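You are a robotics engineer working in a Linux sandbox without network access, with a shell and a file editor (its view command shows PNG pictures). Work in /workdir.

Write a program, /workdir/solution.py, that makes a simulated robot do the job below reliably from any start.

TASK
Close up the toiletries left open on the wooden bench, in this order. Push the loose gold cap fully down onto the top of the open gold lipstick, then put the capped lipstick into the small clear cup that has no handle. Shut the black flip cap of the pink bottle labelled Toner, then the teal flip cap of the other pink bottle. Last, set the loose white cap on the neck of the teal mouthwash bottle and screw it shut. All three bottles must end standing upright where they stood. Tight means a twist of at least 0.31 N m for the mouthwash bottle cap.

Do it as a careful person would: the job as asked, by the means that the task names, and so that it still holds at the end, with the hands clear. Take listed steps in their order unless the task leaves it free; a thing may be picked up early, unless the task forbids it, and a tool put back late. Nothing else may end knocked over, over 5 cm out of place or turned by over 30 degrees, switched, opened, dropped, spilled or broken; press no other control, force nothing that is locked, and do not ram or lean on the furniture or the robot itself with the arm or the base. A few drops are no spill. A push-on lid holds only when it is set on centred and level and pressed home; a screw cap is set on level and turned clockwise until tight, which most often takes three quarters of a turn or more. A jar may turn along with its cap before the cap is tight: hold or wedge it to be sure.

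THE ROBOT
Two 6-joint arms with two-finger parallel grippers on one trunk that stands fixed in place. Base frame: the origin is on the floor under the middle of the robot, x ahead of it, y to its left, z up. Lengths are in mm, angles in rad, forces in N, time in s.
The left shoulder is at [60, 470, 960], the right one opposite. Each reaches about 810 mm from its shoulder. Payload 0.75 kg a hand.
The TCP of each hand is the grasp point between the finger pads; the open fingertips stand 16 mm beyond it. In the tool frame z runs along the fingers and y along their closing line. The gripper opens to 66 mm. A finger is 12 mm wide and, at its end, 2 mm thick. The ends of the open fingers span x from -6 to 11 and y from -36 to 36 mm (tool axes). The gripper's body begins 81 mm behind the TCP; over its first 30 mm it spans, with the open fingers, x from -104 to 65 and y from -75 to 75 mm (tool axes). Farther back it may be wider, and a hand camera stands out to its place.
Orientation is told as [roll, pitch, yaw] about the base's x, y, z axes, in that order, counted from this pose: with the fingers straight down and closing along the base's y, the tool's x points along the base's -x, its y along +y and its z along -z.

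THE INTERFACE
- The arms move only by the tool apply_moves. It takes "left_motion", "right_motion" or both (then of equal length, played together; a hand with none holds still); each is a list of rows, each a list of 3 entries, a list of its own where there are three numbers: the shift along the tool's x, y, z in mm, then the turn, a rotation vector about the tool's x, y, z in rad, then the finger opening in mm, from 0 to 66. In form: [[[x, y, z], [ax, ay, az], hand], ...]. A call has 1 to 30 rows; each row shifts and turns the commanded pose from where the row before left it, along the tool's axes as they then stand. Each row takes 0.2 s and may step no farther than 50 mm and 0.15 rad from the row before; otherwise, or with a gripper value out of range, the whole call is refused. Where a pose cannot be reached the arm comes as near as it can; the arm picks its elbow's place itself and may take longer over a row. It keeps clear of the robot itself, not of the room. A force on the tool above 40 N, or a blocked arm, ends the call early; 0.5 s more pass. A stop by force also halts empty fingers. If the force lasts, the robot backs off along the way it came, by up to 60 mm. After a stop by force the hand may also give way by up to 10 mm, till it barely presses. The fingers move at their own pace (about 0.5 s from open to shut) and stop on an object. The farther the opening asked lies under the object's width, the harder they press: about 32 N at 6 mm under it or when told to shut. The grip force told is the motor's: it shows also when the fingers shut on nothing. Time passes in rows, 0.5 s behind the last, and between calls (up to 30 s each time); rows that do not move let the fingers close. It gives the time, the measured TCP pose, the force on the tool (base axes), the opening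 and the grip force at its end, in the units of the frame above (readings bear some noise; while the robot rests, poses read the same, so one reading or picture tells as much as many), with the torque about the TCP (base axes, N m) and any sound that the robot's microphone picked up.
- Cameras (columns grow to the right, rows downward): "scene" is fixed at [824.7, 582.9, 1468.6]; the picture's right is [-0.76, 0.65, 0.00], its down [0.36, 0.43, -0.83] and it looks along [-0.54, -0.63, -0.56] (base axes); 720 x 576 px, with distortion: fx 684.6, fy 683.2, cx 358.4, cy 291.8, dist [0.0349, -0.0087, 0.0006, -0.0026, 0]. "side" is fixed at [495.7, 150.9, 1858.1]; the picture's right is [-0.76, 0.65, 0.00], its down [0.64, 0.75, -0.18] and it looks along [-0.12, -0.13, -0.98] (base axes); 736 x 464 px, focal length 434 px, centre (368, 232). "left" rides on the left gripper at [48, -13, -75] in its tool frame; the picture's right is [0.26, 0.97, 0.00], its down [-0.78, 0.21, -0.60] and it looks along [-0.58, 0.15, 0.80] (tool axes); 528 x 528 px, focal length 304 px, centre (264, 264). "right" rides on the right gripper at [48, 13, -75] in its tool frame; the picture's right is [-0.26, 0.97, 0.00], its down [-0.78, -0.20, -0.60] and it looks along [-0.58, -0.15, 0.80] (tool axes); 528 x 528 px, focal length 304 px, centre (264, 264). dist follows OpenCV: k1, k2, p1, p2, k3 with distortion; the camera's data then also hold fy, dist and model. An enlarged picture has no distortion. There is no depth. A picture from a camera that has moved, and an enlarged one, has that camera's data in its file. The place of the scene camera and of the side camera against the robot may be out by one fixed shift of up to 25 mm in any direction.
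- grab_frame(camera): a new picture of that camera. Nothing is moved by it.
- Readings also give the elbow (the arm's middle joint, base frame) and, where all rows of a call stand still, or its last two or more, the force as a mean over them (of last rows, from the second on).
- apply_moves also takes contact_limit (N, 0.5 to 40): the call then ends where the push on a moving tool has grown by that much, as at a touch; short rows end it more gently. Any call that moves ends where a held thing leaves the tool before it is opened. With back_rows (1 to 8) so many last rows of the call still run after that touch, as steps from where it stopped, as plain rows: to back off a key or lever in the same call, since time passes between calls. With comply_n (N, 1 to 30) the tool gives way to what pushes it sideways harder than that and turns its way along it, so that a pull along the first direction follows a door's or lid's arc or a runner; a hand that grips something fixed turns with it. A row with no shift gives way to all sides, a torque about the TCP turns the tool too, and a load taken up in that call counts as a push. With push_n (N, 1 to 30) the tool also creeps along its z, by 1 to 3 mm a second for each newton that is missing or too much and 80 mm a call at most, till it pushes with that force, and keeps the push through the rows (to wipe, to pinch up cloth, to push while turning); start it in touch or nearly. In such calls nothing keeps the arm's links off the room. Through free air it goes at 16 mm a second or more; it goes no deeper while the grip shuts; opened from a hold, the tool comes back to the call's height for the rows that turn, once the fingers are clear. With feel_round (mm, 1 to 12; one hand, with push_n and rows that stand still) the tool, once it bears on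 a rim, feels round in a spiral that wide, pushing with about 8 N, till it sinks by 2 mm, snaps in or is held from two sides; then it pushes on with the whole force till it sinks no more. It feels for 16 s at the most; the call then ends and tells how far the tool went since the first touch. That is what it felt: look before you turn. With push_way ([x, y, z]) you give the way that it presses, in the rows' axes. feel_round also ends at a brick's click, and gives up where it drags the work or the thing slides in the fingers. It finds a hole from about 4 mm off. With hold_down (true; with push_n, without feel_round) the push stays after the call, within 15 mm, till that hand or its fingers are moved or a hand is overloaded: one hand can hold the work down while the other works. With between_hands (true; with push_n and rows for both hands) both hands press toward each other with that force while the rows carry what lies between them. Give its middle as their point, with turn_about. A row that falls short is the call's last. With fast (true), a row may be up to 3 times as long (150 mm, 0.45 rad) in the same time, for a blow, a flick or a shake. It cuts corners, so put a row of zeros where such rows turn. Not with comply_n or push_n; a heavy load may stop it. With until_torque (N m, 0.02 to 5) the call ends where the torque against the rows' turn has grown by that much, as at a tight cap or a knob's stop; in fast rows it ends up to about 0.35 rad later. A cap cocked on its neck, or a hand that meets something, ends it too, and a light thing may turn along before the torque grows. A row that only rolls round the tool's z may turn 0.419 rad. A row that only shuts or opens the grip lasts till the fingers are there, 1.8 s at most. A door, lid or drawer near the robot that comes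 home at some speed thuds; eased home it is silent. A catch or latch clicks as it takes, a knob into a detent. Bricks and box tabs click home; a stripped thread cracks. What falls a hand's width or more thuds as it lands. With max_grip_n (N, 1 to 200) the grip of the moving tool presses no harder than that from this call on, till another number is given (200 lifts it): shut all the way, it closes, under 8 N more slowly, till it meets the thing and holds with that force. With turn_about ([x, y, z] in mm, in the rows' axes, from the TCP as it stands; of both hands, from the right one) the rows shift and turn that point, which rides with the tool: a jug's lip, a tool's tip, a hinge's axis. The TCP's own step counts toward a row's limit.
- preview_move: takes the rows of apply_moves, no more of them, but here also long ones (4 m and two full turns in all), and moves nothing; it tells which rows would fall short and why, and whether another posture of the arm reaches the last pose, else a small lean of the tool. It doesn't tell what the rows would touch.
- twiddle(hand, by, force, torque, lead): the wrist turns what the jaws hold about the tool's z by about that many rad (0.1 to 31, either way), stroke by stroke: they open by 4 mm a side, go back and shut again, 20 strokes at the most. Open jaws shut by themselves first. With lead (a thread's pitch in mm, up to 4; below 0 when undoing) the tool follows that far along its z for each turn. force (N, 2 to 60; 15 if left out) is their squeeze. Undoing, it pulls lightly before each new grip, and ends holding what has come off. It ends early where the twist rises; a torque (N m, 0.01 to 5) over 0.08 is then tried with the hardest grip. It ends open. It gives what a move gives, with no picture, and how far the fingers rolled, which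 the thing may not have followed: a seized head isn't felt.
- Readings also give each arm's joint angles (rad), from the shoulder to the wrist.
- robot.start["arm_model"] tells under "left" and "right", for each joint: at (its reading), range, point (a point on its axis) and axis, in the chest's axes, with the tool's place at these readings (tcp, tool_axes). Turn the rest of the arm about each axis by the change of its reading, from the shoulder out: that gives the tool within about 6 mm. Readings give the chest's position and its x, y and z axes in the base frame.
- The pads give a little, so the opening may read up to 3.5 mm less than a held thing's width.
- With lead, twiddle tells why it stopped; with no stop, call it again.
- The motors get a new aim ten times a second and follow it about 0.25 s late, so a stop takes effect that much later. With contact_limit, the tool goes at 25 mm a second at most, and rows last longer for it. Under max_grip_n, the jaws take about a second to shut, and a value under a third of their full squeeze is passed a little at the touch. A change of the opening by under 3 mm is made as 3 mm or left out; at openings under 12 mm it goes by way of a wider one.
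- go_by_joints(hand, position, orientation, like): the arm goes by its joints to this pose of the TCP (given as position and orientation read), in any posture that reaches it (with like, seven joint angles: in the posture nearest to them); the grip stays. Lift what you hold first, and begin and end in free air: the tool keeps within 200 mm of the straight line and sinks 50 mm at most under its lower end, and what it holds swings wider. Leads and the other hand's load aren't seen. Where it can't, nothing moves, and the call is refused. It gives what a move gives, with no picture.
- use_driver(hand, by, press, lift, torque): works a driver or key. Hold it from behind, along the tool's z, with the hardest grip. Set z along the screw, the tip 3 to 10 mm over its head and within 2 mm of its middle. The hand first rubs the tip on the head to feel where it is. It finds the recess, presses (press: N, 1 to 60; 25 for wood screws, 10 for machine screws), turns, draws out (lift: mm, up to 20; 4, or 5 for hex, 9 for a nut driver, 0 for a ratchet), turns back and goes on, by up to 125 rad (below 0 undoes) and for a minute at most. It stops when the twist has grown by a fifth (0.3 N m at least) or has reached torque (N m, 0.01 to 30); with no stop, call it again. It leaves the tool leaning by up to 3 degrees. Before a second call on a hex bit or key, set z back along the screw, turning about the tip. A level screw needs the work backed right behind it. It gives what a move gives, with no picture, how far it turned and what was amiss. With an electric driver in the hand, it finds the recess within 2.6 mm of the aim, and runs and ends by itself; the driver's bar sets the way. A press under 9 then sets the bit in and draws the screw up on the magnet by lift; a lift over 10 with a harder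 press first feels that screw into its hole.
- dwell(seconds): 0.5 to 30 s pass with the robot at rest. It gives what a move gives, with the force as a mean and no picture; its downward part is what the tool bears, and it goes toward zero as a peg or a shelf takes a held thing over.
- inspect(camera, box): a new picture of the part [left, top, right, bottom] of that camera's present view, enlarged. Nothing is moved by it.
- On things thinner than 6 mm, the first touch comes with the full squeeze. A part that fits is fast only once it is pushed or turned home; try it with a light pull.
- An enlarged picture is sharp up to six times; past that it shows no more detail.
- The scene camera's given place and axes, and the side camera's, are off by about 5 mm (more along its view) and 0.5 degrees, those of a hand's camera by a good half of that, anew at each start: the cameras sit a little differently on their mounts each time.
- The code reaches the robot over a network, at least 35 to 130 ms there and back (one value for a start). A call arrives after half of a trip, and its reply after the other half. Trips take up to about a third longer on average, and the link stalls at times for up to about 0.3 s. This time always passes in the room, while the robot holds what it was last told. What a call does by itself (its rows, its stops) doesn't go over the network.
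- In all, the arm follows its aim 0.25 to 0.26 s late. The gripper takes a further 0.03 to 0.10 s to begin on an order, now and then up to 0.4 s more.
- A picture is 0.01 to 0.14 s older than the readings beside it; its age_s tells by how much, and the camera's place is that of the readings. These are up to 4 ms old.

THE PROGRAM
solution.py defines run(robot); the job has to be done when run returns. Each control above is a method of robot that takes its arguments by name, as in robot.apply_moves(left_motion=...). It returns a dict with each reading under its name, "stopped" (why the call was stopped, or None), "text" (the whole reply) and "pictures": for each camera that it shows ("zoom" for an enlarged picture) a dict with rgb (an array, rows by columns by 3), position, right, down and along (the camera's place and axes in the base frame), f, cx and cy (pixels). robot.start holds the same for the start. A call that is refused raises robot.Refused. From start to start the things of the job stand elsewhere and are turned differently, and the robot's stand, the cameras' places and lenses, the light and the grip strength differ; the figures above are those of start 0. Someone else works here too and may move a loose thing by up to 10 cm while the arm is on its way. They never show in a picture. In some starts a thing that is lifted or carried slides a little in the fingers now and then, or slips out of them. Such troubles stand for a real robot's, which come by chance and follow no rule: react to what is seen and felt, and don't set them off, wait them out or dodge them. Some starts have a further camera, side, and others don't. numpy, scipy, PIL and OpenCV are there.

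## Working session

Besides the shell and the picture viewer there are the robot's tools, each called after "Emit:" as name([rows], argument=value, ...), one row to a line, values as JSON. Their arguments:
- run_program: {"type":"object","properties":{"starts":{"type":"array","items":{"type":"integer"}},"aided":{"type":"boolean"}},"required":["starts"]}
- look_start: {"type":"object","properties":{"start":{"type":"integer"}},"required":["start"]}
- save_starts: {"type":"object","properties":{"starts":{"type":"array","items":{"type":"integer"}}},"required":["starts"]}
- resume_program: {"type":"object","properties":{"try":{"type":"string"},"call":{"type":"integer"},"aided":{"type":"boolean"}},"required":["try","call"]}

Start 0 reads:
time_s: 0.0
left_position: [275.0, 93.5, 1140.4]
left_orientation: [0.012, 0.005, 0.0]
left_contact_force: [0.1, -1.2, 0.2]
left_moment: [0.03, 0.04, -0.03]
left_opening: 65.9
left_grip_force: 0.0
left_joint angles: [1.052, 0.36, 0.0, 0.799, -0.002, 1.995, 1.051]
left_elbow: [140.1, 329.8, 1220.0]
right_position: [263.1, -121.4, 1141.5]
right_orientation: [-0.009, 0.007, 0.0]
right_contact_force: [1.1, 0.6, 0.4]
right_moment: [-0.04, 0.01, 0.0]
right_opening: 65.9
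right_grip_force: 0.0
right_joint angles: [1.042, 0.22, 0.0, 1.007, 0.002, 1.927, 1.042]
right_elbow: [122.1, -363.2, 1240.0]
chest position: [0.1, -0.0, 960.0]
chest axes: [[1.0, 0.0, 0.0], [0.0, 1.0, 0.0], [0.0, 0.0, 1.0]]
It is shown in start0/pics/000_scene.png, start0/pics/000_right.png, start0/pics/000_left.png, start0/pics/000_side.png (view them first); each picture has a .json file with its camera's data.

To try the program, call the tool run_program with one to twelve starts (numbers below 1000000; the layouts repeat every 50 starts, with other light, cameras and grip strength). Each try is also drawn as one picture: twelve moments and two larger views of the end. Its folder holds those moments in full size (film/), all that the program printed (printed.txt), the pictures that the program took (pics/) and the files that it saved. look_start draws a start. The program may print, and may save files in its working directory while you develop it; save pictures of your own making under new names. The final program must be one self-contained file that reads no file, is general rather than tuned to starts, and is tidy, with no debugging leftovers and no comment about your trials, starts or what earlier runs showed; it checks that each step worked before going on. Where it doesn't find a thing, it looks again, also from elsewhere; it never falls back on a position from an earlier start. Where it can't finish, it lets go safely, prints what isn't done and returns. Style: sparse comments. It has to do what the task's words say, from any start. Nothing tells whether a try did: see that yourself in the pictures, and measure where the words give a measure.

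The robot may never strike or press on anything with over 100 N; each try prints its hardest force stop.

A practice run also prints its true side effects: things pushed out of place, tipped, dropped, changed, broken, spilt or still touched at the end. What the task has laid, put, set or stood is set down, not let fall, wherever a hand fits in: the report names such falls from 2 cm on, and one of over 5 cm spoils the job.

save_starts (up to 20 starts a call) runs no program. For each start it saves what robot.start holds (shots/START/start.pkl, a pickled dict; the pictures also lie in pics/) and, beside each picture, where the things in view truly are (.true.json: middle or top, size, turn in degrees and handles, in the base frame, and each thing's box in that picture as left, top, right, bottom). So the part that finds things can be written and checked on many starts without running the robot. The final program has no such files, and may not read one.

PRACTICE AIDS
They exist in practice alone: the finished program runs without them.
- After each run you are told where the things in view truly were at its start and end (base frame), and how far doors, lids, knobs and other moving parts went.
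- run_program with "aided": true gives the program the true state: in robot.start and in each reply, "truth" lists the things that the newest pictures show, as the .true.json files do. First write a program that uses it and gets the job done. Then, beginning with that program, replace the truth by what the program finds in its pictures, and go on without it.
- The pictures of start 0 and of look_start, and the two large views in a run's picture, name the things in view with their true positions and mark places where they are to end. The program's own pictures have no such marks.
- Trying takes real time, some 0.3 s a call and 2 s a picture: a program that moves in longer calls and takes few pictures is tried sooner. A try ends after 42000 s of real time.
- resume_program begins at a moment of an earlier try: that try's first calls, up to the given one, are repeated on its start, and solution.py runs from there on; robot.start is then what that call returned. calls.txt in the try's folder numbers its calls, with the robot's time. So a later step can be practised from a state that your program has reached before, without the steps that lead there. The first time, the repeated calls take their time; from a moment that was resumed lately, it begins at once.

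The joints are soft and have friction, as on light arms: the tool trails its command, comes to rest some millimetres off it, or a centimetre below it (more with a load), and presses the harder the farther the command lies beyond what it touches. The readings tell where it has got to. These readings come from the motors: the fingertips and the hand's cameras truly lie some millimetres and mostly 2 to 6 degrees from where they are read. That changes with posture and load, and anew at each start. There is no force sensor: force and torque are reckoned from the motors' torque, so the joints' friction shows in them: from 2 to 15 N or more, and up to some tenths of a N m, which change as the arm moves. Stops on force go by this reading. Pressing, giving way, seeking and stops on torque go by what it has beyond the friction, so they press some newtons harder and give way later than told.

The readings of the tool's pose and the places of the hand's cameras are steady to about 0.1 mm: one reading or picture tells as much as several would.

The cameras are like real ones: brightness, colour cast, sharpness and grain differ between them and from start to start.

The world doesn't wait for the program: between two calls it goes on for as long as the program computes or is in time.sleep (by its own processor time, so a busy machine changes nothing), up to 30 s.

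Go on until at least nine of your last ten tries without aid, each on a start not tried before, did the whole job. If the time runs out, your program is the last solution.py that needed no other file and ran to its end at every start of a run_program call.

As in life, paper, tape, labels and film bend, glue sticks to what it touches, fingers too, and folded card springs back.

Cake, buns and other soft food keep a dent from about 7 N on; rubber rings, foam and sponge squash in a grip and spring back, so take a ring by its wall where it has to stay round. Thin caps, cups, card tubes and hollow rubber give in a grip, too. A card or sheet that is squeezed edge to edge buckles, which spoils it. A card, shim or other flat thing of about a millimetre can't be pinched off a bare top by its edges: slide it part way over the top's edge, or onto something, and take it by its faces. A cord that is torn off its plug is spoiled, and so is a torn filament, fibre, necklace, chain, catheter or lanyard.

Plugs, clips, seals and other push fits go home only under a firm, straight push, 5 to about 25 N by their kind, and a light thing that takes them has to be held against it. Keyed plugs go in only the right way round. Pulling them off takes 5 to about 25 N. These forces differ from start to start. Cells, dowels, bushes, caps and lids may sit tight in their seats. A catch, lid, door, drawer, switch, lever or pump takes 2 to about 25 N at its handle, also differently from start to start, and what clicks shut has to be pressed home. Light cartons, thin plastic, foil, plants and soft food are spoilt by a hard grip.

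```bash
cd /workdir; ls -laR . | head -50; cat start0/pics/*.json; nproc; free -g; python3 -V
```

```text
.:
total 16
drwxr-xr-x  4 agent agent 4096 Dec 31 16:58 .
drwxr-xr-x 22 root  root  4096 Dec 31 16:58 ..
drwxr-xr-x  2 agent agent 4096 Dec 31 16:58 pics
drwxr-xr-x  3 agent agent 4096 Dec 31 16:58 start0

./pics:
total 8
drwxr-xr-x 2 agent agent 4096 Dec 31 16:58 .
drwxr-xr-x 4 agent agent 4096 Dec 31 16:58 ..

./start0:
total 12
drwxr-xr-x 3 agent agent 4096 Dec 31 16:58 .
drwxr-xr-x 4 agent agent 4096 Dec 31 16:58 ..
drwxr-xr-x 2 agent agent 4096 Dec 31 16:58 pics

./start0/pics:
total 2032
drwxr-xr-x 2 agent agent   4096 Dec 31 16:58 .
drwxr-xr-x 3 agent agent   4096 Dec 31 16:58 ..
-rw-r--r-- 1 agent agent    193 Jan  1  1970 000_left.json
-rw-r--r-- 1 agent agent 384318 Jan  1  1970 000_left.png
-rw-r--r-- 1 agent agent    198 Jan  1  1970 000_right.json
-rw-r--r-- 1 agent agent 447770 Jan  1  1970 000_right.png
-rw-r--r-- 1 agent agent    273 Jan  1  1970 000_scene.json
-rw-r--r-- 1 agent agent 648149 Jan  1  1970 000_scene.png
-rw-r--r-- 1 agent agent    196 Jan  1  1970 000_side.json
-rw-r--r-- 1 agent agent 568431 Jan  1  1970 000_side.png
{"position": [227.4, 79.8, 1215.2], "right": [-0.2551, 0.9668, 0.0136], "down": [0.7785, 0.197, 0.596], "along": [0.5735, 0.1626, -0.8029], "f": 303.6, "cx": 264.0, "cy": 264.0, "age_s": 0.042}{"position": [215.4, -107.9, 1217.2], "right": [0.2555, 0.9667, -0.0096], "down": [0.7799, -0.2003, 0.5929], "along": [0.5713, -0.159, -0.8053], "f": 303.6, "cx": 264.0, "cy": 264.0, "age_s": 0.045}{"position": [824.7, 582.9, 1468.6], "right": [-0.7602, 0.6497, 0.0], "down": [0.365, 0.427, -0.8273], "along": [-0.5375, -0.6289, -0.5618], "f": 684.6, "cx": 358.4, "cy": 291.8, "fy": 683.2, "dist": [0.0349, -0.0087, 0.0006, -0.0026, 0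], "model": "radial", "age_s": 0.038}{"position": [495.7, 150.9, 1858.1], "right": [-0.7594, 0.6507, 0.0], "down": [0.6404, 0.7474, -0.1771], "along": [-0.1152, -0.1345, -0.9842], "f": 434.4, "cx": 368.0, "cy": 232.0, "age_s": 0.043}2
               total        used        free      shared  buff/cache   available
Mem:               3           0           3           0           0           3
Swap:              0           0           0
Python 3.13.15
```

View /workdir/start0/pics/000_scene.png

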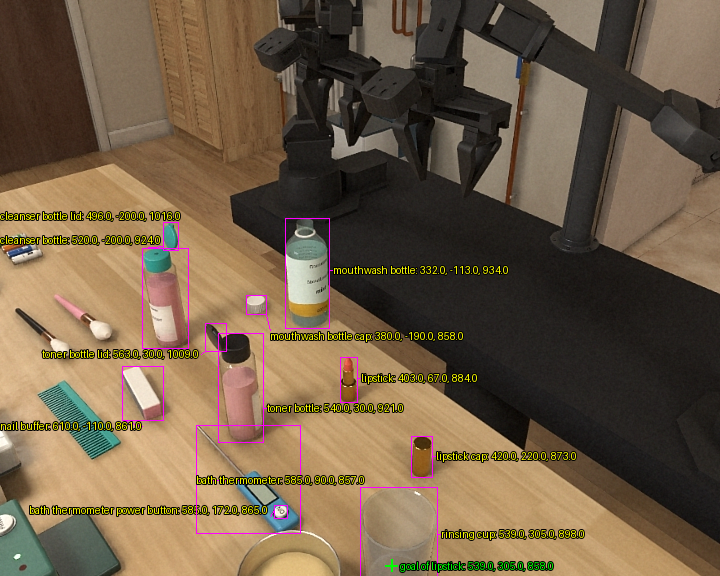

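View /workdir/start0/pics/000_right.png

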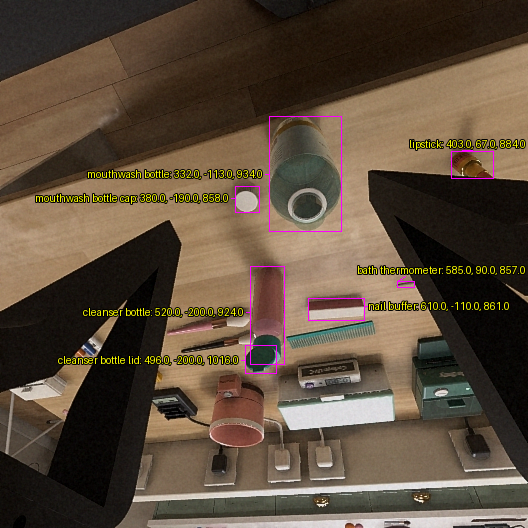

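View /workdir/start0/pics/000_left.png

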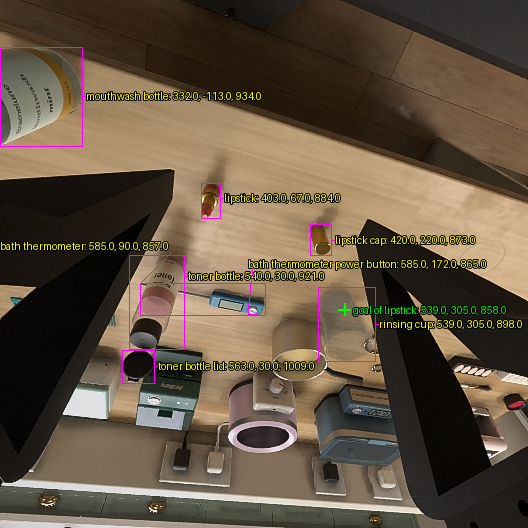

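View /workdir/start0/pics/000_side.png

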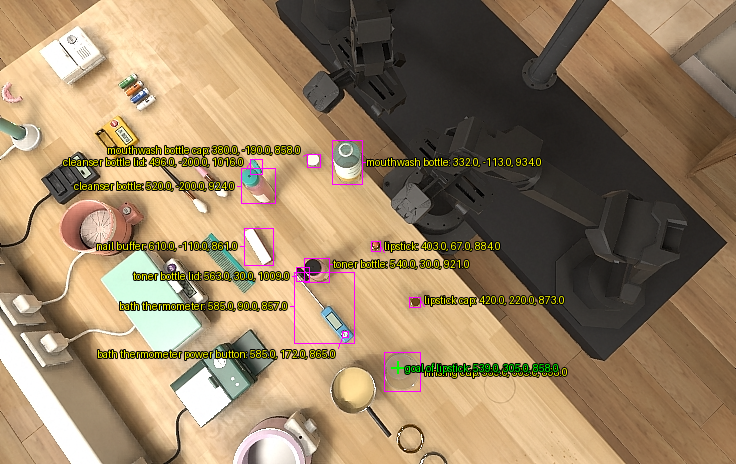

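Emit:
save_starts(starts=[0,1,2,3,4,5,6,7,8,9,10,11,12,13,14,15,16,17,18,19])

```text
shots/0: start.pkl, pics/000_scene.true.json, pics/000_right.true.json, pics/000_left.true.json, pics/000_side.true.json
shots/1: start.pkl, pics/000_scene.true.json, pics/000_right.true.json, pics/000_left.true.json, pics/000_side.true.json
shots/2: start.pkl, pics/000_scene.true.json, pics/000_right.true.json, pics/000_left.true.json, pics/000_side.true.json
shots/3: start.pkl, pics/000_scene.true.json, pics/000_right.true.json, pics/000_left.true.json, pics/000_side.true.json
shots/4: start.pkl, pics/000_scene.true.json, pics/000_right.true.json, pics/000_left.true.json, pics/000_side.true.json
shots/5: start.pkl, pics/000_scene.true.json, pics/000_right.true.json, pics/000_left.true.json, pics/000_side.true.json
shots/6: start.pkl, pics/000_scene.true.json, pics/000_right.true.json, pics/000_left.true.json, pics/000_side.true.json
shots/7: start.pkl, pics/000_scene.true.json, pics/000_right.true.json, pics/000_left.true.json, pics/000_side.true.json
shots/8: start.pkl, pics/000_scene.true.json, pics/000_right.true.json, pics/000_left.true.json, pics/000_side.true.json
shots/9: start.pkl, pics/000_scene.true.json, pics/000_right.true.json, pics/000_left.true.json, pics/000_side.true.json
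shots/10: start.pkl, pics/000_scene.true.json, pics/000_right.true.json, pics/000_left.true.json, pics/000_side.true.json
shots/11: start.pkl, pics/000_scene.true.json, pics/000_right.true.json, pics/000_left.true.json, pics/000_side.true.json
shots/12: start.pkl, pics/000_scene.true.json, pics/000_right.true.json, pics/000_left.true.json, pics/000_side.true.json
shots/13: start.pkl, pics/000_scene.true.json, pics/000_right.true.json, pics/000_left.true.json, pics/000_side.true.json
shots/14: start.pkl, pics/000_scene.true.json, pics/000_right.true.json, pics/000_left.true.json, pics/000_side.true.json
shots/15: start.pkl, pics/000_scene.true.json, pics/000_right.true.json, pics/000_left.true.json, pics/000_side.true.json
shots/16: start.pkl, pics/000_scene.true.json, pics/000_right.true.json, pics/000_left.true.json, pics/000_side.true.json
shots/17: start.pkl, pics/000_scene.true.json, pics/000_right.true.json, pics/000_left.true.json, pics/000_side.true.json
shots/18: start.pkl, pics/000_scene.true.json, pics/000_right.true.json, pics/000_left.true.json, pics/000_side.true.json
shots/19: start.pkl, pics/000_scene.true.json, pics/000_right.true.json, pics/000_left.true.json, pics/000_side.true.json
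```

```bash
cd /workdir; ls shots/0 shots/0/pics; cat shots/0/pics/000_scene.true.json; echo; python3 -c "
import pickle
s=pickle.load(open('shots/0/start.pkl','rb'))
for k,v in s.items():
    if k=='pictures':
        for c,p in v.items(): print(c,{a:(b if a!='rgb' else b.shape) for a,b in p.items()})
    else: print(k,repr(v))
"; pip list 2>/dev/null
```

```text
shots/0:
pics
start.pkl

shots/0/pics:
000_left.json
000_left.png
000_left.true.json
000_right.json
000_right.png
000_right.true.json
000_scene.json
000_scene.png
000_scene.true.json
000_side.json
000_side.png
000_side.true.json
{"time_s": 0.0, "things": [{"name": "lipstick", "centre": [403.0, 67.0, 884.0], "size": [21.0, 21.0, 68.0], "yaw": -78.0, "tilt": 0, "foot_top_z": [850.0, 918.0], "box": [340, 357, 357, 402]}, {"name": "rinsing cup", "centre": [539.0, 305.0, 898.0], "size": [72.0, 72.0, 95.0], "yaw": -80.0, "tilt": 0, "foot_top_z": [850.0, 945.0], "box": [360, 487, 437, 586]}, {"name": "toner bottle lid", "centre": [563.0, 30.0, 1009.0], "handles": [[567.0, 30.0, 1026.0]], "moves": "turns", "axis": [0.0, 1.0, 0.0], "pivot": [557.0, 30.0, 992.0], "now": 100.0, "shut_open": [0.0, 150.0], "box": [205, 323, 226, 351]}, {"name": "cleanser bottle lid", "centre": [496.0, -200.0, 1016.0], "handles": [[492.0, -200.0, 1035.0]], "moves": "turns", "axis": [0.0, -1.0, 0.0], "pivot": [502.0, -200.0, 999.0], "now": 100.0, "shut_open": [0.0, 150.0], "box": [163, 222, 178, 250]}, {"name": "mouthwash bottle", "centre": [332.0, -113.0, 934.0], "size": [60.0, 60.0, 168.0], "yaw": -174.0, "tilt": 0, "foot_top_z": [850.0, 1018.0], "box": [285, 218, 329, 328]}, {"name": "mouthwash bottle cap", "centre": [380.0, -190.0, 858.0], "size": [29.0, 29.0, 16.0], "yaw": 90.0, "tilt": 0, "foot_top_z": [850.0, 866.0], "box": [246, 295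, 266, 314]}, {"name": "lipstick cap", "centre": [420.0, 220.0, 873.0], "size": [21.0, 21.0, 46.0], "yaw": 90.0, "tilt": 0, "foot_top_z": [850.0, 896.0], "box": [411, 436, 432, 477]}, {"name": "cleanser bottle", "centre": [520.0, -200.0, 924.0], "size": [44.0, 44.0, 149.0], "yaw": 90.0, "tilt": 0, "foot_top_z": [850.0, 999.0], "box": [142, 248, 188, 348]}, {"name": "toner bottle", "centre": [540.0, 30.0, 921.0], "size": [42.0, 42.0, 142.0], "yaw": -90.0, "tilt": 0, "foot_top_z": [850.0, 992.0], "box": [218, 333, 263, 442]}, {"name": "bath thermometer power button", "centre": [585.0, 172.0, 865.0], "handles": [[585.0, 172.0, 868.0]], "moves": "slides", "axis": [0.0, 0.0, -1.0], "now": -0.0, "shut_open": [0.0, 2.0], "box": [274, 505, 287, 518]}, {"name": "bath thermometer", "centre": [585.0, 90.0, 857.0], "size": [200.0, 28.0, 14.0], "yaw": -90.0, "tilt": 0, "foot_top_z": [850.0, 864.0], "box": [196, 425, 300, 533]}, {"name": "nail buffer", "centre": [610.0, -110.0, 861.0], "size": [90.0, 24.0, 22.0], "yaw": 82.0, "tilt": 0, "foot_top_z": [850.0, 872.0], "box": [122, 366, 163, 420]}]}
stopped None
text 'time_s: 0.0\nleft_position: [275.0, 93.5, 1140.4]\nleft_orientation: [0.012, 0.005, 0.0]\nleft_contact_force: [0.1, -1.2, 0.2]\nleft_moment: [0.03, 0.04, -0.03]\nleft_opening: 65.9\nleft_grip_force: 0.0\nleft_joint angles: [1.052, 0.36, 0.0, 0.799, -0.002, 1.995, 1.051]\nleft_elbow: [140.1, 329.8, 1220.0]\nright_position: [263.1, -121.4, 1141.5]\nright_orientation: [-0.009, 0.007, 0.0]\nright_contact_force: [1.1, 0.6, 0.4]\nright_moment: [-0.04, 0.01, 0.0]\nright_opening: 65.9\nright_grip_force: 0.0\nright_joint angles: [1.042, 0.22, 0.0, 1.007, 0.002, 1.927, 1.042]\nright_elbow: [122.1, -363.2, 1240.0]\nchest position: [0.1, -0.0, 960.0]\nchest axes: [[1.0, 0.0, 0.0], [0.0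, 1.0, 0.0], [0.0, 0.0, 1.0]]'
time_s 0.0
left_position [275.0, 93.5, 1140.4]
left_orientation [0.012, 0.005, 0.0]
left_contact_force [0.1, -1.2, 0.2]
left_moment [0.03, 0.04, -0.03]
left_opening 65.9
left_grip_force 0.0
left_joint angles [1.052, 0.36, 0.0, 0.799, -0.002, 1.995, 1.051]
left_elbow [140.1, 329.8, 1220.0]
right_position [263.1, -121.4, 1141.5]
right_orientation [-0.009, 0.007, 0.0]
right_contact_force [1.1, 0.6, 0.4]
right_moment [-0.04, 0.01, 0.0]
right_opening 65.9
right_grip_force 0.0
right_joint angles [1.042, 0.22, 0.0, 1.007, 0.002, 1.927, 1.042]
right_elbow [122.1, -363.2, 1240.0]
chest position [0.1, -0.0, 960.0]
chest axes [[1.0, 0.0, 0.0], [0.0, 1.0, 0.0], [0.0, 0.0, 1.0]]
scene {'position': array([ 824.7,  582.9, 1468.6]), 'right': array([-0.7602,  0.6497,  0.    ]), 'down': array([ 0.365 ,  0.427 , -0.8273]), 'along': array([-0.5375, -0.6289, -0.5618]), 'f': 684.6, 'cx': 358.4, 'cy': 291.8, 'fy': 683.2, 'dist': array([ 0.0349, -0.0087,  0.0006, -0.0026,  0.    ]), 'model': 'radial', 'age_s': 0.038, 'rgb': (576, 720, 3)}
right {'position': array([ 215.4, -107.9, 1217.2]), 'right': array([ 0.2555,  0.9667, -0.0096]), 'down': array([ 0.7799, -0.2003,  0.5929]), 'along': array([ 0.5713, -0.159 , -0.8053]), 'f': 303.6, 'cx': 264.0, 'cy': 264.0, 'age_s': 0.045, 'rgb': (528, 528, 3)}
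left {'position': array([ 227.4,   79.8, 1215.2]), 'right': array([-0.2551,  0.9668,  0.0136]), 'down': array([0.7785, 0.197 , 0.596 ]), 'along': array([ 0.5735,  0.1626, -0.8029]), 'f': 303.6, 'cx': 264.0, 'cy': 264.0, 'age_s': 0.042, 'rgb': (528, 528, 3)}
side {'position': array([ 495.7,  150.9, 1858.1]), 'right': array([-0.7594,  0.6507,  0.    ]), 'down': array([ 0.6404,  0.7474, -0.1771]), 'along': array([-0.1152, -0.1345, -0.9842]), 'f': 434.4, 'cx': 368.0, 'cy': 232.0, 'age_s': 0.043, 'rgb': (464, 736, 3)}
arm_model {'left': {'at': [1.05261, 0.35919, 0.00017, 0.79954, -0.00087, 1.99578, 1.05104], 'range': [[-3.05433, 3.05433], [-1.81514, 1.22173], [0.0, 0.0], [0.03491, 3.10669], [-3.05433, 3.05433], [-1.8326, 2.19911], [-3.05433, 3.05433]], 'point': [[60.0, 470.0, -48.1], [60.0, 470.0, 0.0], [60.0, 470.0, 0.0], [139.8, 330.0, 259.9], [230.6, 170.8, 340.0], [276.0, 91.2, 380.1], [275.4, 92.4, 275.4]], 'axis': [[0.0, 0.0, -1.0], [0.8687, 0.4953, 0.0], [0.0, 0.0, 0.0], [0.8687, 0.4953, 0.0], [-0.4539, 0.796, -0.4005], [0.8685, 0.4956, 0.0009], [0.0056, -0.0116, 0.9999]], 'slides': [False, False, False, False, False, False, False], 'tcp': [274.9, 93.5, 180.4], 'tool_axes': [[-1.0, 0.0004, 0.0049], [0.0004, 0.9999, 0.0116], [-0.0049, 0.0116, -0.9999]]}, 'right': {'at': [1.04214, 0.21974, 0.0, 1.00653, 0.00227, 1.92772, 1.04126], 'range': [[-3.05433, 3.05433], [-1.81514, 1.22173], [0.0, 0.0], [0.03491, 3.10669], [-3.05433, 3.05433], [-1.8326, 2.19911], [-3.05433, 3.05433]], 'point': [[60.0, -470.0, -48.0], [60.0, -470.0, 0.0], [60.0, -470.0, 0.0], [122.3, -363.4, 279.8], [217.2, -200.8, 347.4], [264.7, -119.5, 381.1], [263.9, -120.5, 276.4]], 'axis': [[0.0, 0.0, 1.0], [-0.8635, 0.5044, 0.0], [0.0, 0.0, 0.0], [-0.8635, 0.5044, 0.0], [0.4747, 0.8127, 0.3378], [-0.8639, 0.5037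, 0.0022], [-0.0081, -0.0095, -0.9999]], 'slides': [False, False, False, False, False, False, False], 'tcp': [263.2, -121.4, 181.4], 'tool_axes': [[-1.0, -0.0008, 0.0073], [-0.0009, 1.0, -0.0095], [-0.0073, -0.0095, -0.9999]]}}
```

Emit:
save_starts(starts=[20,21,22,23,24,25,26,27,28,29,30,31,32,33,34,35,36,37,38,39])

```text
shots/20: start.pkl, pics/000_scene.true.json, pics/000_right.true.json, pics/000_left.true.json, pics/000_side.true.json
shots/21: start.pkl, pics/000_scene.true.json, pics/000_right.true.json, pics/000_left.true.json, pics/000_side.true.json
shots/22: start.pkl, pics/000_scene.true.json, pics/000_right.true.json, pics/000_left.true.json, pics/000_side.true.json
shots/23: start.pkl, pics/000_scene.true.json, pics/000_right.true.json, pics/000_left.true.json, pics/000_side.true.json
shots/24: start.pkl, pics/000_scene.true.json, pics/000_right.true.json, pics/000_left.true.json, pics/000_side.true.json
shots/25: start.pkl, pics/000_scene.true.json, pics/000_right.true.json, pics/000_left.true.json, pics/000_side.true.json
shots/26: start.pkl, pics/000_scene.true.json, pics/000_right.true.json, pics/000_left.true.json, pics/000_side.true.json
shots/27: start.pkl, pics/000_scene.true.json, pics/000_right.true.json, pics/000_left.true.json, pics/000_side.true.json
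shots/28: start.pkl, pics/000_scene.true.json, pics/000_right.true.json, pics/000_left.true.json, pics/000_side.true.json
shots/29: start.pkl, pics/000_scene.true.json, pics/000_right.true.json, pics/000_left.true.json, pics/000_side.true.json
shots/30: start.pkl, pics/000_scene.true.json, pics/000_right.true.json, pics/000_left.true.json, pics/000_side.true.json
shots/31: start.pkl, pics/000_scene.true.json, pics/000_right.true.json, pics/000_left.true.json, pics/000_side.true.json
shots/32: start.pkl, pics/000_scene.true.json, pics/000_right.true.json, pics/000_left.true.json, pics/000_side.true.json
shots/33: start.pkl, pics/000_scene.true.json, pics/000_right.true.json, pics/000_left.true.json, pics/000_side.true.json
shots/34: start.pkl, pics/000_scene.true.json, pics/000_right.true.json, pics/000_left.true.json, pics/000_side.true.json
shots/35: start.pkl, pics/000_scene.true.json, pics/000_right.true.json, pics/000_left.true.json, pics/000_side.true.json
shots/36: start.pkl, pics/000_scene.true.json, pics/000_right.true.json, pics/000_left.true.json, pics/000_side.true.json
shots/37: start.pkl, pics/000_scene.true.json, pics/000_right.true.json, pics/000_left.true.json, pics/000_side.true.json
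shots/38: start.pkl, pics/000_scene.true.json, pics/000_right.true.json, pics/000_left.true.json, pics/000_side.true.json
shots/39: start.pkl, pics/000_scene.true.json, pics/000_right.true.json, pics/000_left.true.json, pics/000_side.true.json
```

```bash
cd /workdir; mkdir -p dev; cat > dev/summ.py <<'E'
import pickle, json, glob, os, sys
import numpy as np
def truth(s):
    T={}
    for f in glob.glob(f'/workdir/shots/{s}/pics/*.true.json'):
        cam=os.path.basename(f).split('_')[1].split('.')[0]
        for t in json.load(open(f))['things']:
            T.setdefault(t['name'],dict(t,cams=[]))['cams'].append(cam)
    return T
if __name__=='__main__':
  for s in range(40):
    st=pickle.load(open(f'/workdir/shots/{s}/start.pkl','rb'))
    T=truth(s)
    print('==',s,list(st['pictures']),st['left_position'],st['right_position'],st['chest position'],st['pictures']['scene']['position'], st['arm_model']['left']['point'][1])
    for n in sorted(T):
        t=T[n]
        if 'size' in t: print('   ',n,t['centre'][:2],t['size'],t['yaw'],t['tilt'],t['foot_top_z'],''.join(c[:2] for c in t['cams']))
        elif 'lid' in n: print('   ',n,t['centre'],t['pivot'],t['axis'],t['now'],t['handles'])
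E
python3 dev/summ.py | head -150; pip list 2>/dev/null; python3 -c "import cv2,scipy,numpy;print(cv2.__version__,scipy.__version__,numpy.__version__)"; which gcc g++ cc
```

```text
== 0 ['scene', 'right', 'left', 'side'] [275.0, 93.5, 1140.4] [263.1, -121.4, 1141.5] [0.1, -0.0, 960.0] [ 824.7  582.9 1468.6] [60.0, 470.0, 0.0]
    bath thermometer [585.0, 90.0] [200.0, 28.0, 14.0] -90.0 0 [850.0, 864.0] siscrile
    cleanser bottle [520.0, -200.0] [44.0, 44.0, 149.0] 90.0 0 [850.0, 999.0] siscrile
    cleanser bottle lid [496.0, -200.0, 1016.0] [502.0, -200.0, 999.0] [0.0, -1.0, 0.0] 100.0 [[492.0, -200.0, 1035.0]]
    lipstick [403.0, 67.0] [21.0, 21.0, 68.0] -78.0 0 [850.0, 918.0] siscrile
    lipstick cap [420.0, 220.0] [21.0, 21.0, 46.0] 90.0 0 [850.0, 896.0] siscrile
    mouthwash bottle [332.0, -113.0] [60.0, 60.0, 168.0] -174.0 0 [850.0, 1018.0] siscrile
    mouthwash bottle cap [380.0, -190.0] [29.0, 29.0, 16.0] 90.0 0 [850.0, 866.0] siscrile
    nail buffer [610.0, -110.0] [90.0, 24.0, 22.0] 82.0 0 [850.0, 872.0] siscrile
    rinsing cup [539.0, 305.0] [72.0, 72.0, 95.0] -80.0 0 [850.0, 945.0] siscrile
    toner bottle [540.0, 30.0] [42.0, 42.0, 142.0] -90.0 0 [850.0, 992.0] siscrile
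    toner bottle lid [563.0, 30.0, 1009.0] [557.0, 30.0, 992.0] [0.0, 1.0, 0.0] 100.0 [[567.0, 30.0, 1026.0]]
== 1 ['scene', 'right', 'left', 'side'] [269.6, 637.8, 1133.7] [309.7, -172.7, 1141.4] [-0.1, -0.1, 960.0] [ 789.5  813.2 1662.2] [60.0, 470.0, 0.0]
    cleanser bottle [570.0, -250.0] [44.0, 44.0, 149.0] 90.0 0 [850.0, 999.0] siscrile
    cleanser bottle lid [546.0, -250.0, 1016.0] [552.0, -250.0, 999.0] [0.0, -1.0, 0.0] 100.0 [[542.0, -250.0, 1035.0]]
    lipstick [522.0, 58.0] [21.0, 21.0, 68.0] 151.0 0 [850.0, 918.0] siscrile
    mouthwash bottle [394.0, 2.0] [60.0, 60.0, 168.0] -107.0 0 [850.0, 1018.0] siscrile
    mouthwash bottle cap [430.0, -240.0] [29.0, 29.0, 16.0] 90.0 0 [850.0, 866.0] siscrile
    rinsing cup [523.0, 277.0] [72.0, 72.0, 95.0] -149.0 0 [850.0, 945.0] siscrile
    toner bottle [590.0, -20.0] [42.0, 42.0, 142.0] -90.0 0 [850.0, 992.0] siscrile
    toner bottle lid [613.0, -20.0, 1009.0] [607.0, -20.0, 992.0] [0.0, 1.0, 0.0] 100.0 [[617.0, -20.0, 1026.0]]
== 2 ['scene', 'right', 'left', 'side'] [276.6, 88.7, 1141.0] [300.1, -187.4, 1141.5] [0.0, 0.1, 960.0] [ 827.8  311.2 1696.9] [60.0, 470.0, 0.0]
    cleanser bottle [570.0, -250.0] [44.0, 44.0, 149.0] 90.0 0 [850.0, 999.0] siscrile
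    cleanser bottle lid [546.0, -250.0, 1016.0] [552.0, -250.0, 999.0] [0.0, -1.0, 0.0] 100.0 [[542.0, -250.0, 1035.0]]
    lipstick [366.0, 93.0] [21.0, 21.0, 68.0] 58.0 0 [850.0, 918.0] siscrile
    lipstick cap [470.0, 170.0] [21.0, 21.0, 46.0] 90.0 0 [850.0, 896.0] siscrile
    mouthwash bottle [515.0, -47.0] [60.0, 60.0, 168.0] 21.0 0 [850.0, 1018.0] siscrile
    mouthwash bottle cap [430.0, -240.0] [29.0, 29.0, 16.0] 90.0 0 [850.0, 866.0] siscrile
    rinsing cup [536.0, 259.0] [72.0, 72.0, 95.0] -135.0 0 [850.0, 945.0] siscrile
    toner bottle [590.0, -20.0] [42.0, 42.0, 142.0] -90.0 0 [850.0, 992.0] siscrile
    toner bottle lid [613.0, -20.0, 1009.0] [607.0, -20.0, 992.0] [0.0, 1.0, 0.0] 100.0 [[617.0, -20.0, 1026.0]]
== 3 ['scene', 'right', 'left', 'side'] [281.6, 71.6, 1140.8] [254.1, -139.0, 1164.7] [-0.0, 0.0, 959.9] [ 773.3 -423.3 1633.9] [60.0, 470.0, 0.0]
    bath thermometer [585.0, -10.0] [200.0, 28.0, 14.0] -90.0 0 [850.0, 864.0] siscrile
    cleanser bottle [520.0, -300.0] [44.0, 44.0, 149.0] 90.0 0 [850.0, 999.0] siscrile
    cleanser bottle lid [496.0, -300.0, 1016.0] [502.0, -300.0, 999.0] [0.0, -1.0, 0.0] 100.0 [[492.0, -300.0, 1035.0]]
    lipstick [506.0, 89.0] [21.0, 21.0, 68.0] 38.0 0 [850.0, 918.0] siscrile
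    lipstick cap [420.0, 120.0] [21.0, 21.0, 46.0] 90.0 0 [850.0, 896.0] siscrile
    mouthwash bottle [504.0, -186.0] [60.0, 60.0, 168.0] 60.0 0 [850.0, 1018.0] siscrile
    mouthwash bottle cap [380.0, -290.0] [29.0, 29.0, 16.0] 90.0 0 [850.0, 866.0] siscrile
    rinsing cup [488.0, 249.0] [72.0, 72.0, 95.0] -176.0 0 [850.0, 945.0] siscrile
    toner bottle [540.0, -70.0] [42.0, 42.0, 142.0] -90.0 0 [850.0, 992.0] siscrile
    toner bottle lid [563.0, -70.0, 1009.0] [557.0, -70.0, 992.0] [0.0, 1.0, 0.0] 100.0 [[567.0, -70.0, 1026.0]]
== 4 ['scene', 'right', 'left', 'side'] [276.2, 90.5, 1141.3] [293.9, -198.6, 1142.1] [0.1, 0.1, 959.9] [ 693.6 -479.9 1592.5] [60.0, 470.0, 0.0]
    bath thermometer [585.0, 40.0] [200.0, 28.0, 14.0] -90.0 0 [850.0, 864.0] siscrile
    blusher brush [600.0, -390.0] [170.0, 29.0, 26.0] 95.0 0 [850.0, 876.0] siscrile
    cleanser bottle [520.0, -250.0] [44.0, 44.0, 149.0] 90.0 0 [850.0, 999.0] siscrile
    cleanser bottle lid [496.0, -250.0, 1016.0] [502.0, -250.0, 999.0] [0.0, -1.0, 0.0] 100.0 [[492.0, -250.0, 1035.0]]
    lipstick [487.0, 49.0] [21.0, 21.0, 68.0] 28.0 0 [850.0, 918.0] siscrile
    lipstick cap [420.0, 170.0] [21.0, 21.0, 46.0] 90.0 0 [850.0, 896.0] siscrile
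    mouthwash bottle [383.0, -30.0] [60.0, 60.0, 168.0] -140.0 0 [850.0, 1018.0] siscrile
    mouthwash bottle cap [380.0, -240.0] [29.0, 29.0, 16.0] 90.0 0 [850.0, 866.0] siscrile
    nail buffer [610.0, -160.0] [90.0, 24.0, 22.0] 82.0 0 [850.0, 872.0] siscrile
    rinsing cup [489.0, 233.0] [72.0, 72.0, 95.0] -171.0 0 [850.0, 945.0] siscrile
    toner bottle [540.0, -20.0] [42.0, 42.0, 142.0] -90.0 0 [850.0, 992.0] siscrile
    toner bottle lid [563.0, -20.0, 1009.0] [557.0, -20.0, 992.0] [0.0, 1.0, 0.0] 100.0 [[567.0, -20.0, 1026.0]]
== 5 ['scene', 'right', 'left', 'side'] [279.1, 80.9, 1140.9] [258.4, -131.5, 1141.8] [0.2, 0.1, 959.9] [ 887.    43.1 1678.9] [60.0, 470.0, 0.0]
    bath thermometer [585.0, 40.0] [200.0, 28.0, 14.0] -90.0 0 [850.0, 864.0] siscrile
    cleanser bottle [520.0, -250.0] [44.0, 44.0, 149.0] 90.0 0 [850.0, 999.0] siscrile
    cleanser bottle lid [496.0, -250.0, 1016.0] [502.0, -250.0, 999.0] [0.0, -1.0, 0.0] 100.0 [[492.0, -250.0, 1035.0]]
    lipstick [525.0, 95.0] [21.0, 21.0, 68.0] 10.0 0 [850.0, 918.0] siscrile
    lipstick cap [420.0, 170.0] [21.0, 21.0, 46.0] 90.0 0 [850.0, 896.0] siscrile
    mouthwash bottle [487.0, -91.0] [60.0, 60.0, 168.0] 172.0 0 [850.0, 1018.0] siscrile
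    mouthwash bottle cap [380.0, -240.0] [29.0, 29.0, 16.0] 90.0 0 [850.0, 866.0] siscrile
    rinsing cup [372.0, 276.0] [72.0, 72.0, 95.0] 11.0 0 [850.0, 945.0] siscrile
    toner bottle [540.0, -20.0] [42.0, 42.0, 142.0] -90.0 0 [850.0, 992.0] siscrile
    toner bottle lid [563.0, -20.0, 1009.0] [557.0, -20.0, 992.0] [0.0, 1.0, 0.0] 100.0 [[567.0, -20.0, 1026.0]]
== 6 ['scene', 'right', 'left', 'side'] [397.2, 469.8, 1138.4] [301.9, -185.7, 1141.8] [0.0, -0.0, 959.9] [ 676.4 -606.6 1561.5] [60.0, 470.0, 0.0]
    bangle [670.0, 410.0] [65.0, 65.0, 7.0] 90.0 0 [850.0, 857.0] sisiscscririlele
    cleanser bottle [570.0, -300.0] [44.0, 44.0, 149.0] 90.0 0 [850.0, 999.0] siscrile
    cleanser bottle lid [546.0, -300.0, 1016.0] [553.0, -300.0, 999.0] [0.0, -1.0, 0.0] 100.0 [[542.0, -300.0, 1035.0]]
    lipstick [390.0, -1.0] [21.0, 21.0, 68.0] -125.0 0 [850.0, 918.0] siscrile
    lipstick cap [470.0, 120.0] [21.0, 21.0, 46.0] 90.0 0 [850.0, 896.0] siscrile
    mouthwash bottle [503.0, -206.0] [60.0, 60.0, 168.0] 11.0 0 [850.0, 1018.0] siscrile
    mouthwash bottle cap [430.0, -290.0] [29.0, 29.0, 16.0] 90.0 0 [850.0, 866.0] siscrile
    press-on nail stand [680.0, 550.0] [90.0, 32.0, 22.0] -90.0 0 [850.0, 872.0] sisiscscririlele
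    rinsing cup [453.0, 289.0] [72.0, 72.0, 95.0] 117.0 0 [850.0, 945.0] siscrile
    toner bottle [590.0, -70.0] [42.0, 42.0, 142.0] -90.0 0 [850.0, 992.0] siscrile
    toner bottle lid [613.0, -70.0, 1009.0] [607.0, -70.0, 992.0] [0.0, 1.0, 0.0] 100.0 [[617.0, -70.0, 1026.0]]
== 7 ['scene', 'right', 'left', 'side'] [275.6, 91.5, 1140.9] [301.5, -185.9, 1141.4] [0.1, -0.2, 960.0] [ 544.1 -604.2 1529. ] [60.0, 470.0, 0.0]
    bath thermometer [585.0, 40.0] [200.0, 28.0, 14.0] -90.0 0 [850.0, 864.0] siscrile
    blusher brush [600.0, -390.0] [170.0, 29.0, 26.0] 95.0 0 [850.0, 876.0] siscrile
    cleanser bottle [520.0, -250.0] [44.0, 44.0, 149.0] 90.0 0 [850.0, 999.0] siscrile
    cleanser bottle lid [496.0, -250.0, 1016.0] [502.0, -250.0, 999.0] [0.0, -1.0, 0.0] 100.0 [[492.0, -250.0, 1035.0]]
    lipstick [520.0, 127.0] [21.0, 21.0, 68.0] -97.0 0 [850.0, 918.0] siscrile
    lipstick cap [420.0, 170.0] [21.0, 21.0, 46.0] 90.0 0 [850.0, 896.0] siscrile
    mouthwash bottle [434.0, -147.0] [60.0, 60.0, 168.0] -56.0 0 [850.0, 1018.0] siscrile
    mouthwash bottle cap [380.0, -240.0] [29.0, 29.0, 16.0] 90.0 0 [850.0, 866.0] siscrile
    nail buffer [610.0, -160.0] [90.0, 24.0, 22.0] 82.0 0 [850.0, 872.0] siscrile
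    rinsing cup [490.0, 329.0] [72.0, 72.0, 95.0] -34.0 0 [850.0, 945.0] siscrile
    toner bottle [540.0, -20.0] [42.0, 42.0, 142.0] -90.0 0 [850.0, 992.0] siscrile
    toner bottle lid [563.0, -20.0, 1009.0] [557.0, -20.0, 992.0] [0.0, 1.0, 0.0] 100.0 [[567.0, -20.0, 1026.0]]
== 8 ['scene', 'right', 'left', 'side'] [397.0, 469.5, 1136.5] [293.6, -197.7, 1141.9] [0.3, -0.0, 960.0] [ 969.8 -318.7 1568. ] [60.0, 470.0, 0.0]
    bangle [670.0, 460.0] [65.0, 65.0, 7.0] 90.0 0 [850.0, 857.0] sisiscscririlele
    cleanser bottle [570.0, -250.0] [44.0, 44.0, 149.0] 90.0 0 [850.0, 999.0] siscrile
    cleanser bottle lid [546.0, -250.0, 1016.0] [552.0, -250.0, 999.0] [0.0, -1.0, 0.0] 100.0 [[542.0, -250.0, 1035.0]]
    lipstick [445.0, -22.0] [21.0, 21.0, 68.0] -132.0 0 [850.0, 918.0] siscrile
    lipstick cap [470.0, 170.0] [21.0, 21.0, 46.0] 90.0 0 [850.0, 896.0] siscrile
    mouthwash bottle [486.0, -149.0] [60.0, 60.0, 168.0] 82.0 0 [850.0, 1018.0] siscrile
    mouthwash bottle cap [430.0, -240.0] [29.0, 29.0, 16.0] 90.0 0 [850.0, 866.0] siscrile
    press-on nail stand [680.0, 600.0] [90.0, 32.0, 22.0] -90.0 0 [850.0, 872.0] siscrile
    rinsing cup [528.0, 340.0] [72.0, 72.0, 95.0] 132.0 0 [850.0, 945.0] siscrile
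    toner bottle [590.0, -20.0] [42.0, 42.0, 142.0] -90.0 0 [850.0, 992.0] siscrile
    toner bottle lid [613.0, -20.0, 1009.0] [607.0, -20.0, 992.0] [0.0, 1.0, 0.0] 100.0 [[617.0, -20.0, 1026.0]]
== 9 ['scene', 'right', 'left', 'side'] [283.3, 63.9, 1140.8] [303.1, -184.3, 1167.5] [0.1, -0.1, 960.0] [ 702.3  572.2 1612.6] [60.0, 470.0, 0.0]
    cleanser bottle [570.0, -300.0] [44.0, 44.0, 149.0] 90.0 0 [850.0, 999.0] siscrile
    cleanser bottle lid [546.0, -300.0, 1016.0] [553.0, -300.0, 999.0] [0.0, -1.0, 0.0] 100.0 [[542.0, -300.0, 1035.0]]
    lipstick [444.0, 74.0] [21.0, 21.0, 68.0] -89.0 0 [850.0, 918.0] siscrile
    lipstick cap [470.0, 120.0] [21.0, 21.0, 46.0] 90.0 0 [850.0, 896.0] siscrile
    mouthwash bottle [476.0, -50.0] [60.0, 60.0, 168.0] -67.0 0 [850.0, 1018.0] siscrile
    mouthwash bottle cap [430.0, -290.0] [29.0, 29.0, 16.0] 90.0 0 [850.0, 866.0] siscrile
    rinsing cup [502.0, 292.0] [72.0, 72.0, 95.0] -2.0 0 [850.0, 945.0] siscrile
    toner bottle [590.0, -70.0] [42.0, 42.0, 142.0] -90.0 0 [850.0, 992.0] siscrile
    toner bottle lid [613.0, -70.0, 1009.0] [607.0, -70.0, 992.0] [0.0, 1.0, 0.0] 100.0 [[617.0, -70.0, 1026.0]]
== 10 ['scene', 'right', 'left', 'side'] [267.6, 111.7, 1140.7] [273.8, -97.7, 1140.6] [0.1, -0.1, 959.9] [ 786.2 -410.7 1551. ] [60.0, 470.0, 0.0]
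    bath thermometer [585.0, 90.0] [200.0, 28.0, 14.0] -90.0 0 [850.0, 864.0] siscrile
    cleanser bottle [520.0, -200.0] [44.0, 44.0, 149.0] 90.0 0 [850.0, 999.0] siscrile
    cleanser bottle lid [496.0, -200.0, 1016.0] [502.0, -200.0, 999.0] [0.0, -1.0, 0.0] 100.0 [[492.0, -200.0, 1035.0]]
    lipstick [400.0, 108.0] [21.0, 21.0, 68.0] 150.0 0 [850.0, 918.0] siscrile
    lipstick cap [420.0, 220.0] [21.0, 21.0, 46.0] 90.0 0 [850.0, 896.0] siscrile
    mouthwash bottle [407.0, -110.0] [60.0, 60.0, 168.0] 95.0 0 [850.0, 1018.0] siscrile
    mouthwash bottle cap [380.0, -190.0] [29.0, 29.0, 16.0] 90.0 0 [850.0, 866.0] siscrile
    nail buffer [610.0, -110.0] [90.0, 24.0, 22.0] 82.0 0 [850.0, 872.0] siscrile
    rinsing cup [461.0, 410.0] [72.0, 72.0, 95.0] -14.0 0 [850.0, 945.0] siscrile
    toner bottle [540.0, 30.0] [42.0, 42.0, 142.0] -90.0 0 [850.0, 992.0] siscrile
    toner bottle lid [563.0, 30.0, 1009.0] [557.0, 30.0, 992.0] [0.0, 1.0, 0.0] 100.0 [[567.0, 30.0, 1026.0]]
== 11 ['scene', 'right', 'left', 'side'] [268.7, 110.5, 1140.7] [300.0, -189.2, 1141.2] [-0.0, 0.0, 959.9] [ 953.8  571.3 1902.8] [60.0, 470.0, 0.0]
    bath thermometer [585.0, 40.0] [200.0, 28.0, 14.0] -90.0 0 [850.0, 864.0] siscrile
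    blusher brush [600.0, -390.0] [170.0, 29.0, 26.0] 95.0 0 [850.0, 876.0] siscrile
    cleanser bottle [520.0, -250.0] [44.0, 44.0, 149.0] 90.0 0 [850.0, 999.0] siscrile
    cleanser bottle lid [496.0, -250.0, 1016.0] [502.0, -250.0, 999.0] [0.0, -1.0, 0.0] 100.0 [[492.0, -250.0, 1035.0]]
    lipstick [361.0, 4.0] [21.0, 21.0, 68.0] -48.0 0 [850.0, 918.0] siscrile
    lipstick cap [420.0, 170.0] [21.0, 21.0, 46.0] 90.0 0 [850.0, 896.0] siscrile
    mouthwash bottle [440.0, 4.0] [60.0, 60.0, 168.0] -75.0 0 [850.0, 1018.0] siscrile
    mouthwash bottle cap [380.0, -240.0] [29.0, 29.0, 16.0] 90.0 0 [850.0, 866.0] siscrile
    nail buffer [610.0, -160.0] [90.0, 24.0, 22.0] 82.0 0 [850.0, 872.0] siscrile
    rinsing cup [390.0, 279.0] [72.0, 72.0, 95.0] 91.0 0 [850.0, 945.0] siscrile
    toner bottle [540.0, -20.0] [42.0, 42.0, 142.0] -90.0 0 [850.0, 992.0] siscrile
    toner bottle lid [563.0, -20.0, 1009.0] [557.0, -20.0, 992.0] [0.0, 1.0, 0.0] 100.0 [[567.0, -20.0, 1026.0]]
== 12 ['scene', 'right', 'left', 'side'] [269.3, 107.8, 1140.9] [295.8, -194.4, 1141.8] [0.0, -0.0, 960.0] [ 914.8 -221.7 1622.2] [60.0, 470.0, 0.0]
    bath thermometer [585.0, 40.0] [200.0, 28.0, 14.0] -90.0 0 [850.0, 864.0] siscrile
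    blusher brush [600.0, -390.0] [170.0, 29.0, 26.0] 95.0 0 [850.0, 876.0] siscrile
    cleanser bottle [520.0, -250.0] [44.0, 44.0, 149.0] 90.0 0 [850.0, 999.0] siscrile
    cleanser bottle lid [496.0, -250.0, 1016.0] [502.0, -250.0, 999.0] [0.0, -1.0, 0.0] 100.0 [[492.0, -250.0, 1035.0]]
    lipstick [447.0, 49.0] [21.0, 21.0, 68.0] -5.0 0 [850.0, 918.0] siscrile
    lipstick cap [420.0, 170.0] [21.0, 21.0, 46.0] 90.0 0 [850.0, 896.0] siscrile
    mouthwash bottle [378.0, -70.0] [60.0, 60.0, 168.0] 61.0 0 [850.0, 1018.0] siscrile
    mouthwash bottle cap [380.0, -240.0] [29.0, 29.0, 16.0] 90.0 0 [850.0, 866.0] siscrile
    nail buffer [610.0, -160.0] [90.0, 24.0, 22.0] 82.0 0 [850.0, 872.0] siscrile
    rinsing cup [525.0, 352.0] [72.0, 72.0, 95.0] -123.0 0 [850.0, 945.0] siscrile
    toner bottle [540.0, -20.0] [42.0, 42.0, 142.0] -90.0 0 [850.0, 992.0] siscrile
4.12.0 1.16.1 2.3.5Traceback (most recent call last):
  File "/workdir/dev/summ.py", line 17, in <module>
    if 'size' in t: print('   ',n,t['centre'][:2],t['size'],t['yaw'],t['tilt'],t['foot_top_z'],''.join(c[:2] for c in t['cams']))
                    ~~~~~^^^^^^^^^^^^^^^^^^^^^^^^^^^^^^^^^^^^^^^^^^^^^^^^^^^^^^^^^^^^^^^^^^^^^^^^^^^^^^^^^^^^^^^^^^^^^^^^^^^^^^^^
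BrokenPipeError: [Errno 32] Broken pipe
which: no gcc in (/usr/local/sbin:/usr/local/bin:/usr/sbin:/usr/bin:/sbin:/bin)
which: no g++ in (/usr/local/sbin:/usr/local/bin:/usr/sbin:/usr/bin:/sbin:/bin)
which: no cc in (/usr/local/sbin:/usr/local/bin:/usr/sbin:/usr/bin:/sbin:/bin)
```

```bash
cd /workdir; cat > dev/mont.py <<'E'
import pickle,sys,cv2,numpy as np
cam=sys.argv[1]; a,b=int(sys.argv[2]),int(sys.argv[3])
ims=[]
for s in range(a,b):
    st=pickle.load(open(f'/workdir/shots/{s}/start.pkl','rb'))
    if cam not in st['pictures']: continue
    im=st['pictures'][cam]['rgb'][:,:,::-1].copy()
    im=cv2.resize(im,(int(im.shape[1]*480/im.shape[0]),480),interpolation=cv2.INTER_AREA)
    c=np.zeros((480,640 if cam in('scene','side') else 480,3),np.uint8); w=min(c.shape[1],im.shape[1]); c[:,:w]=im[:,:w]
    cv2.putText(c,str(s),(5,25),0,0.9,(0,255,255),2); ims.append(c)
n=3
while len(ims)%n: ims.append(ims[0]*0)
cv2.imwrite('/tmp/m.png',np.vstack([np.hstack(ims[i:i+n]) for i in range(0,len(ims),n)]))
E
python3 dev/mont.py scene 0 9
```

```text
(no output)
```

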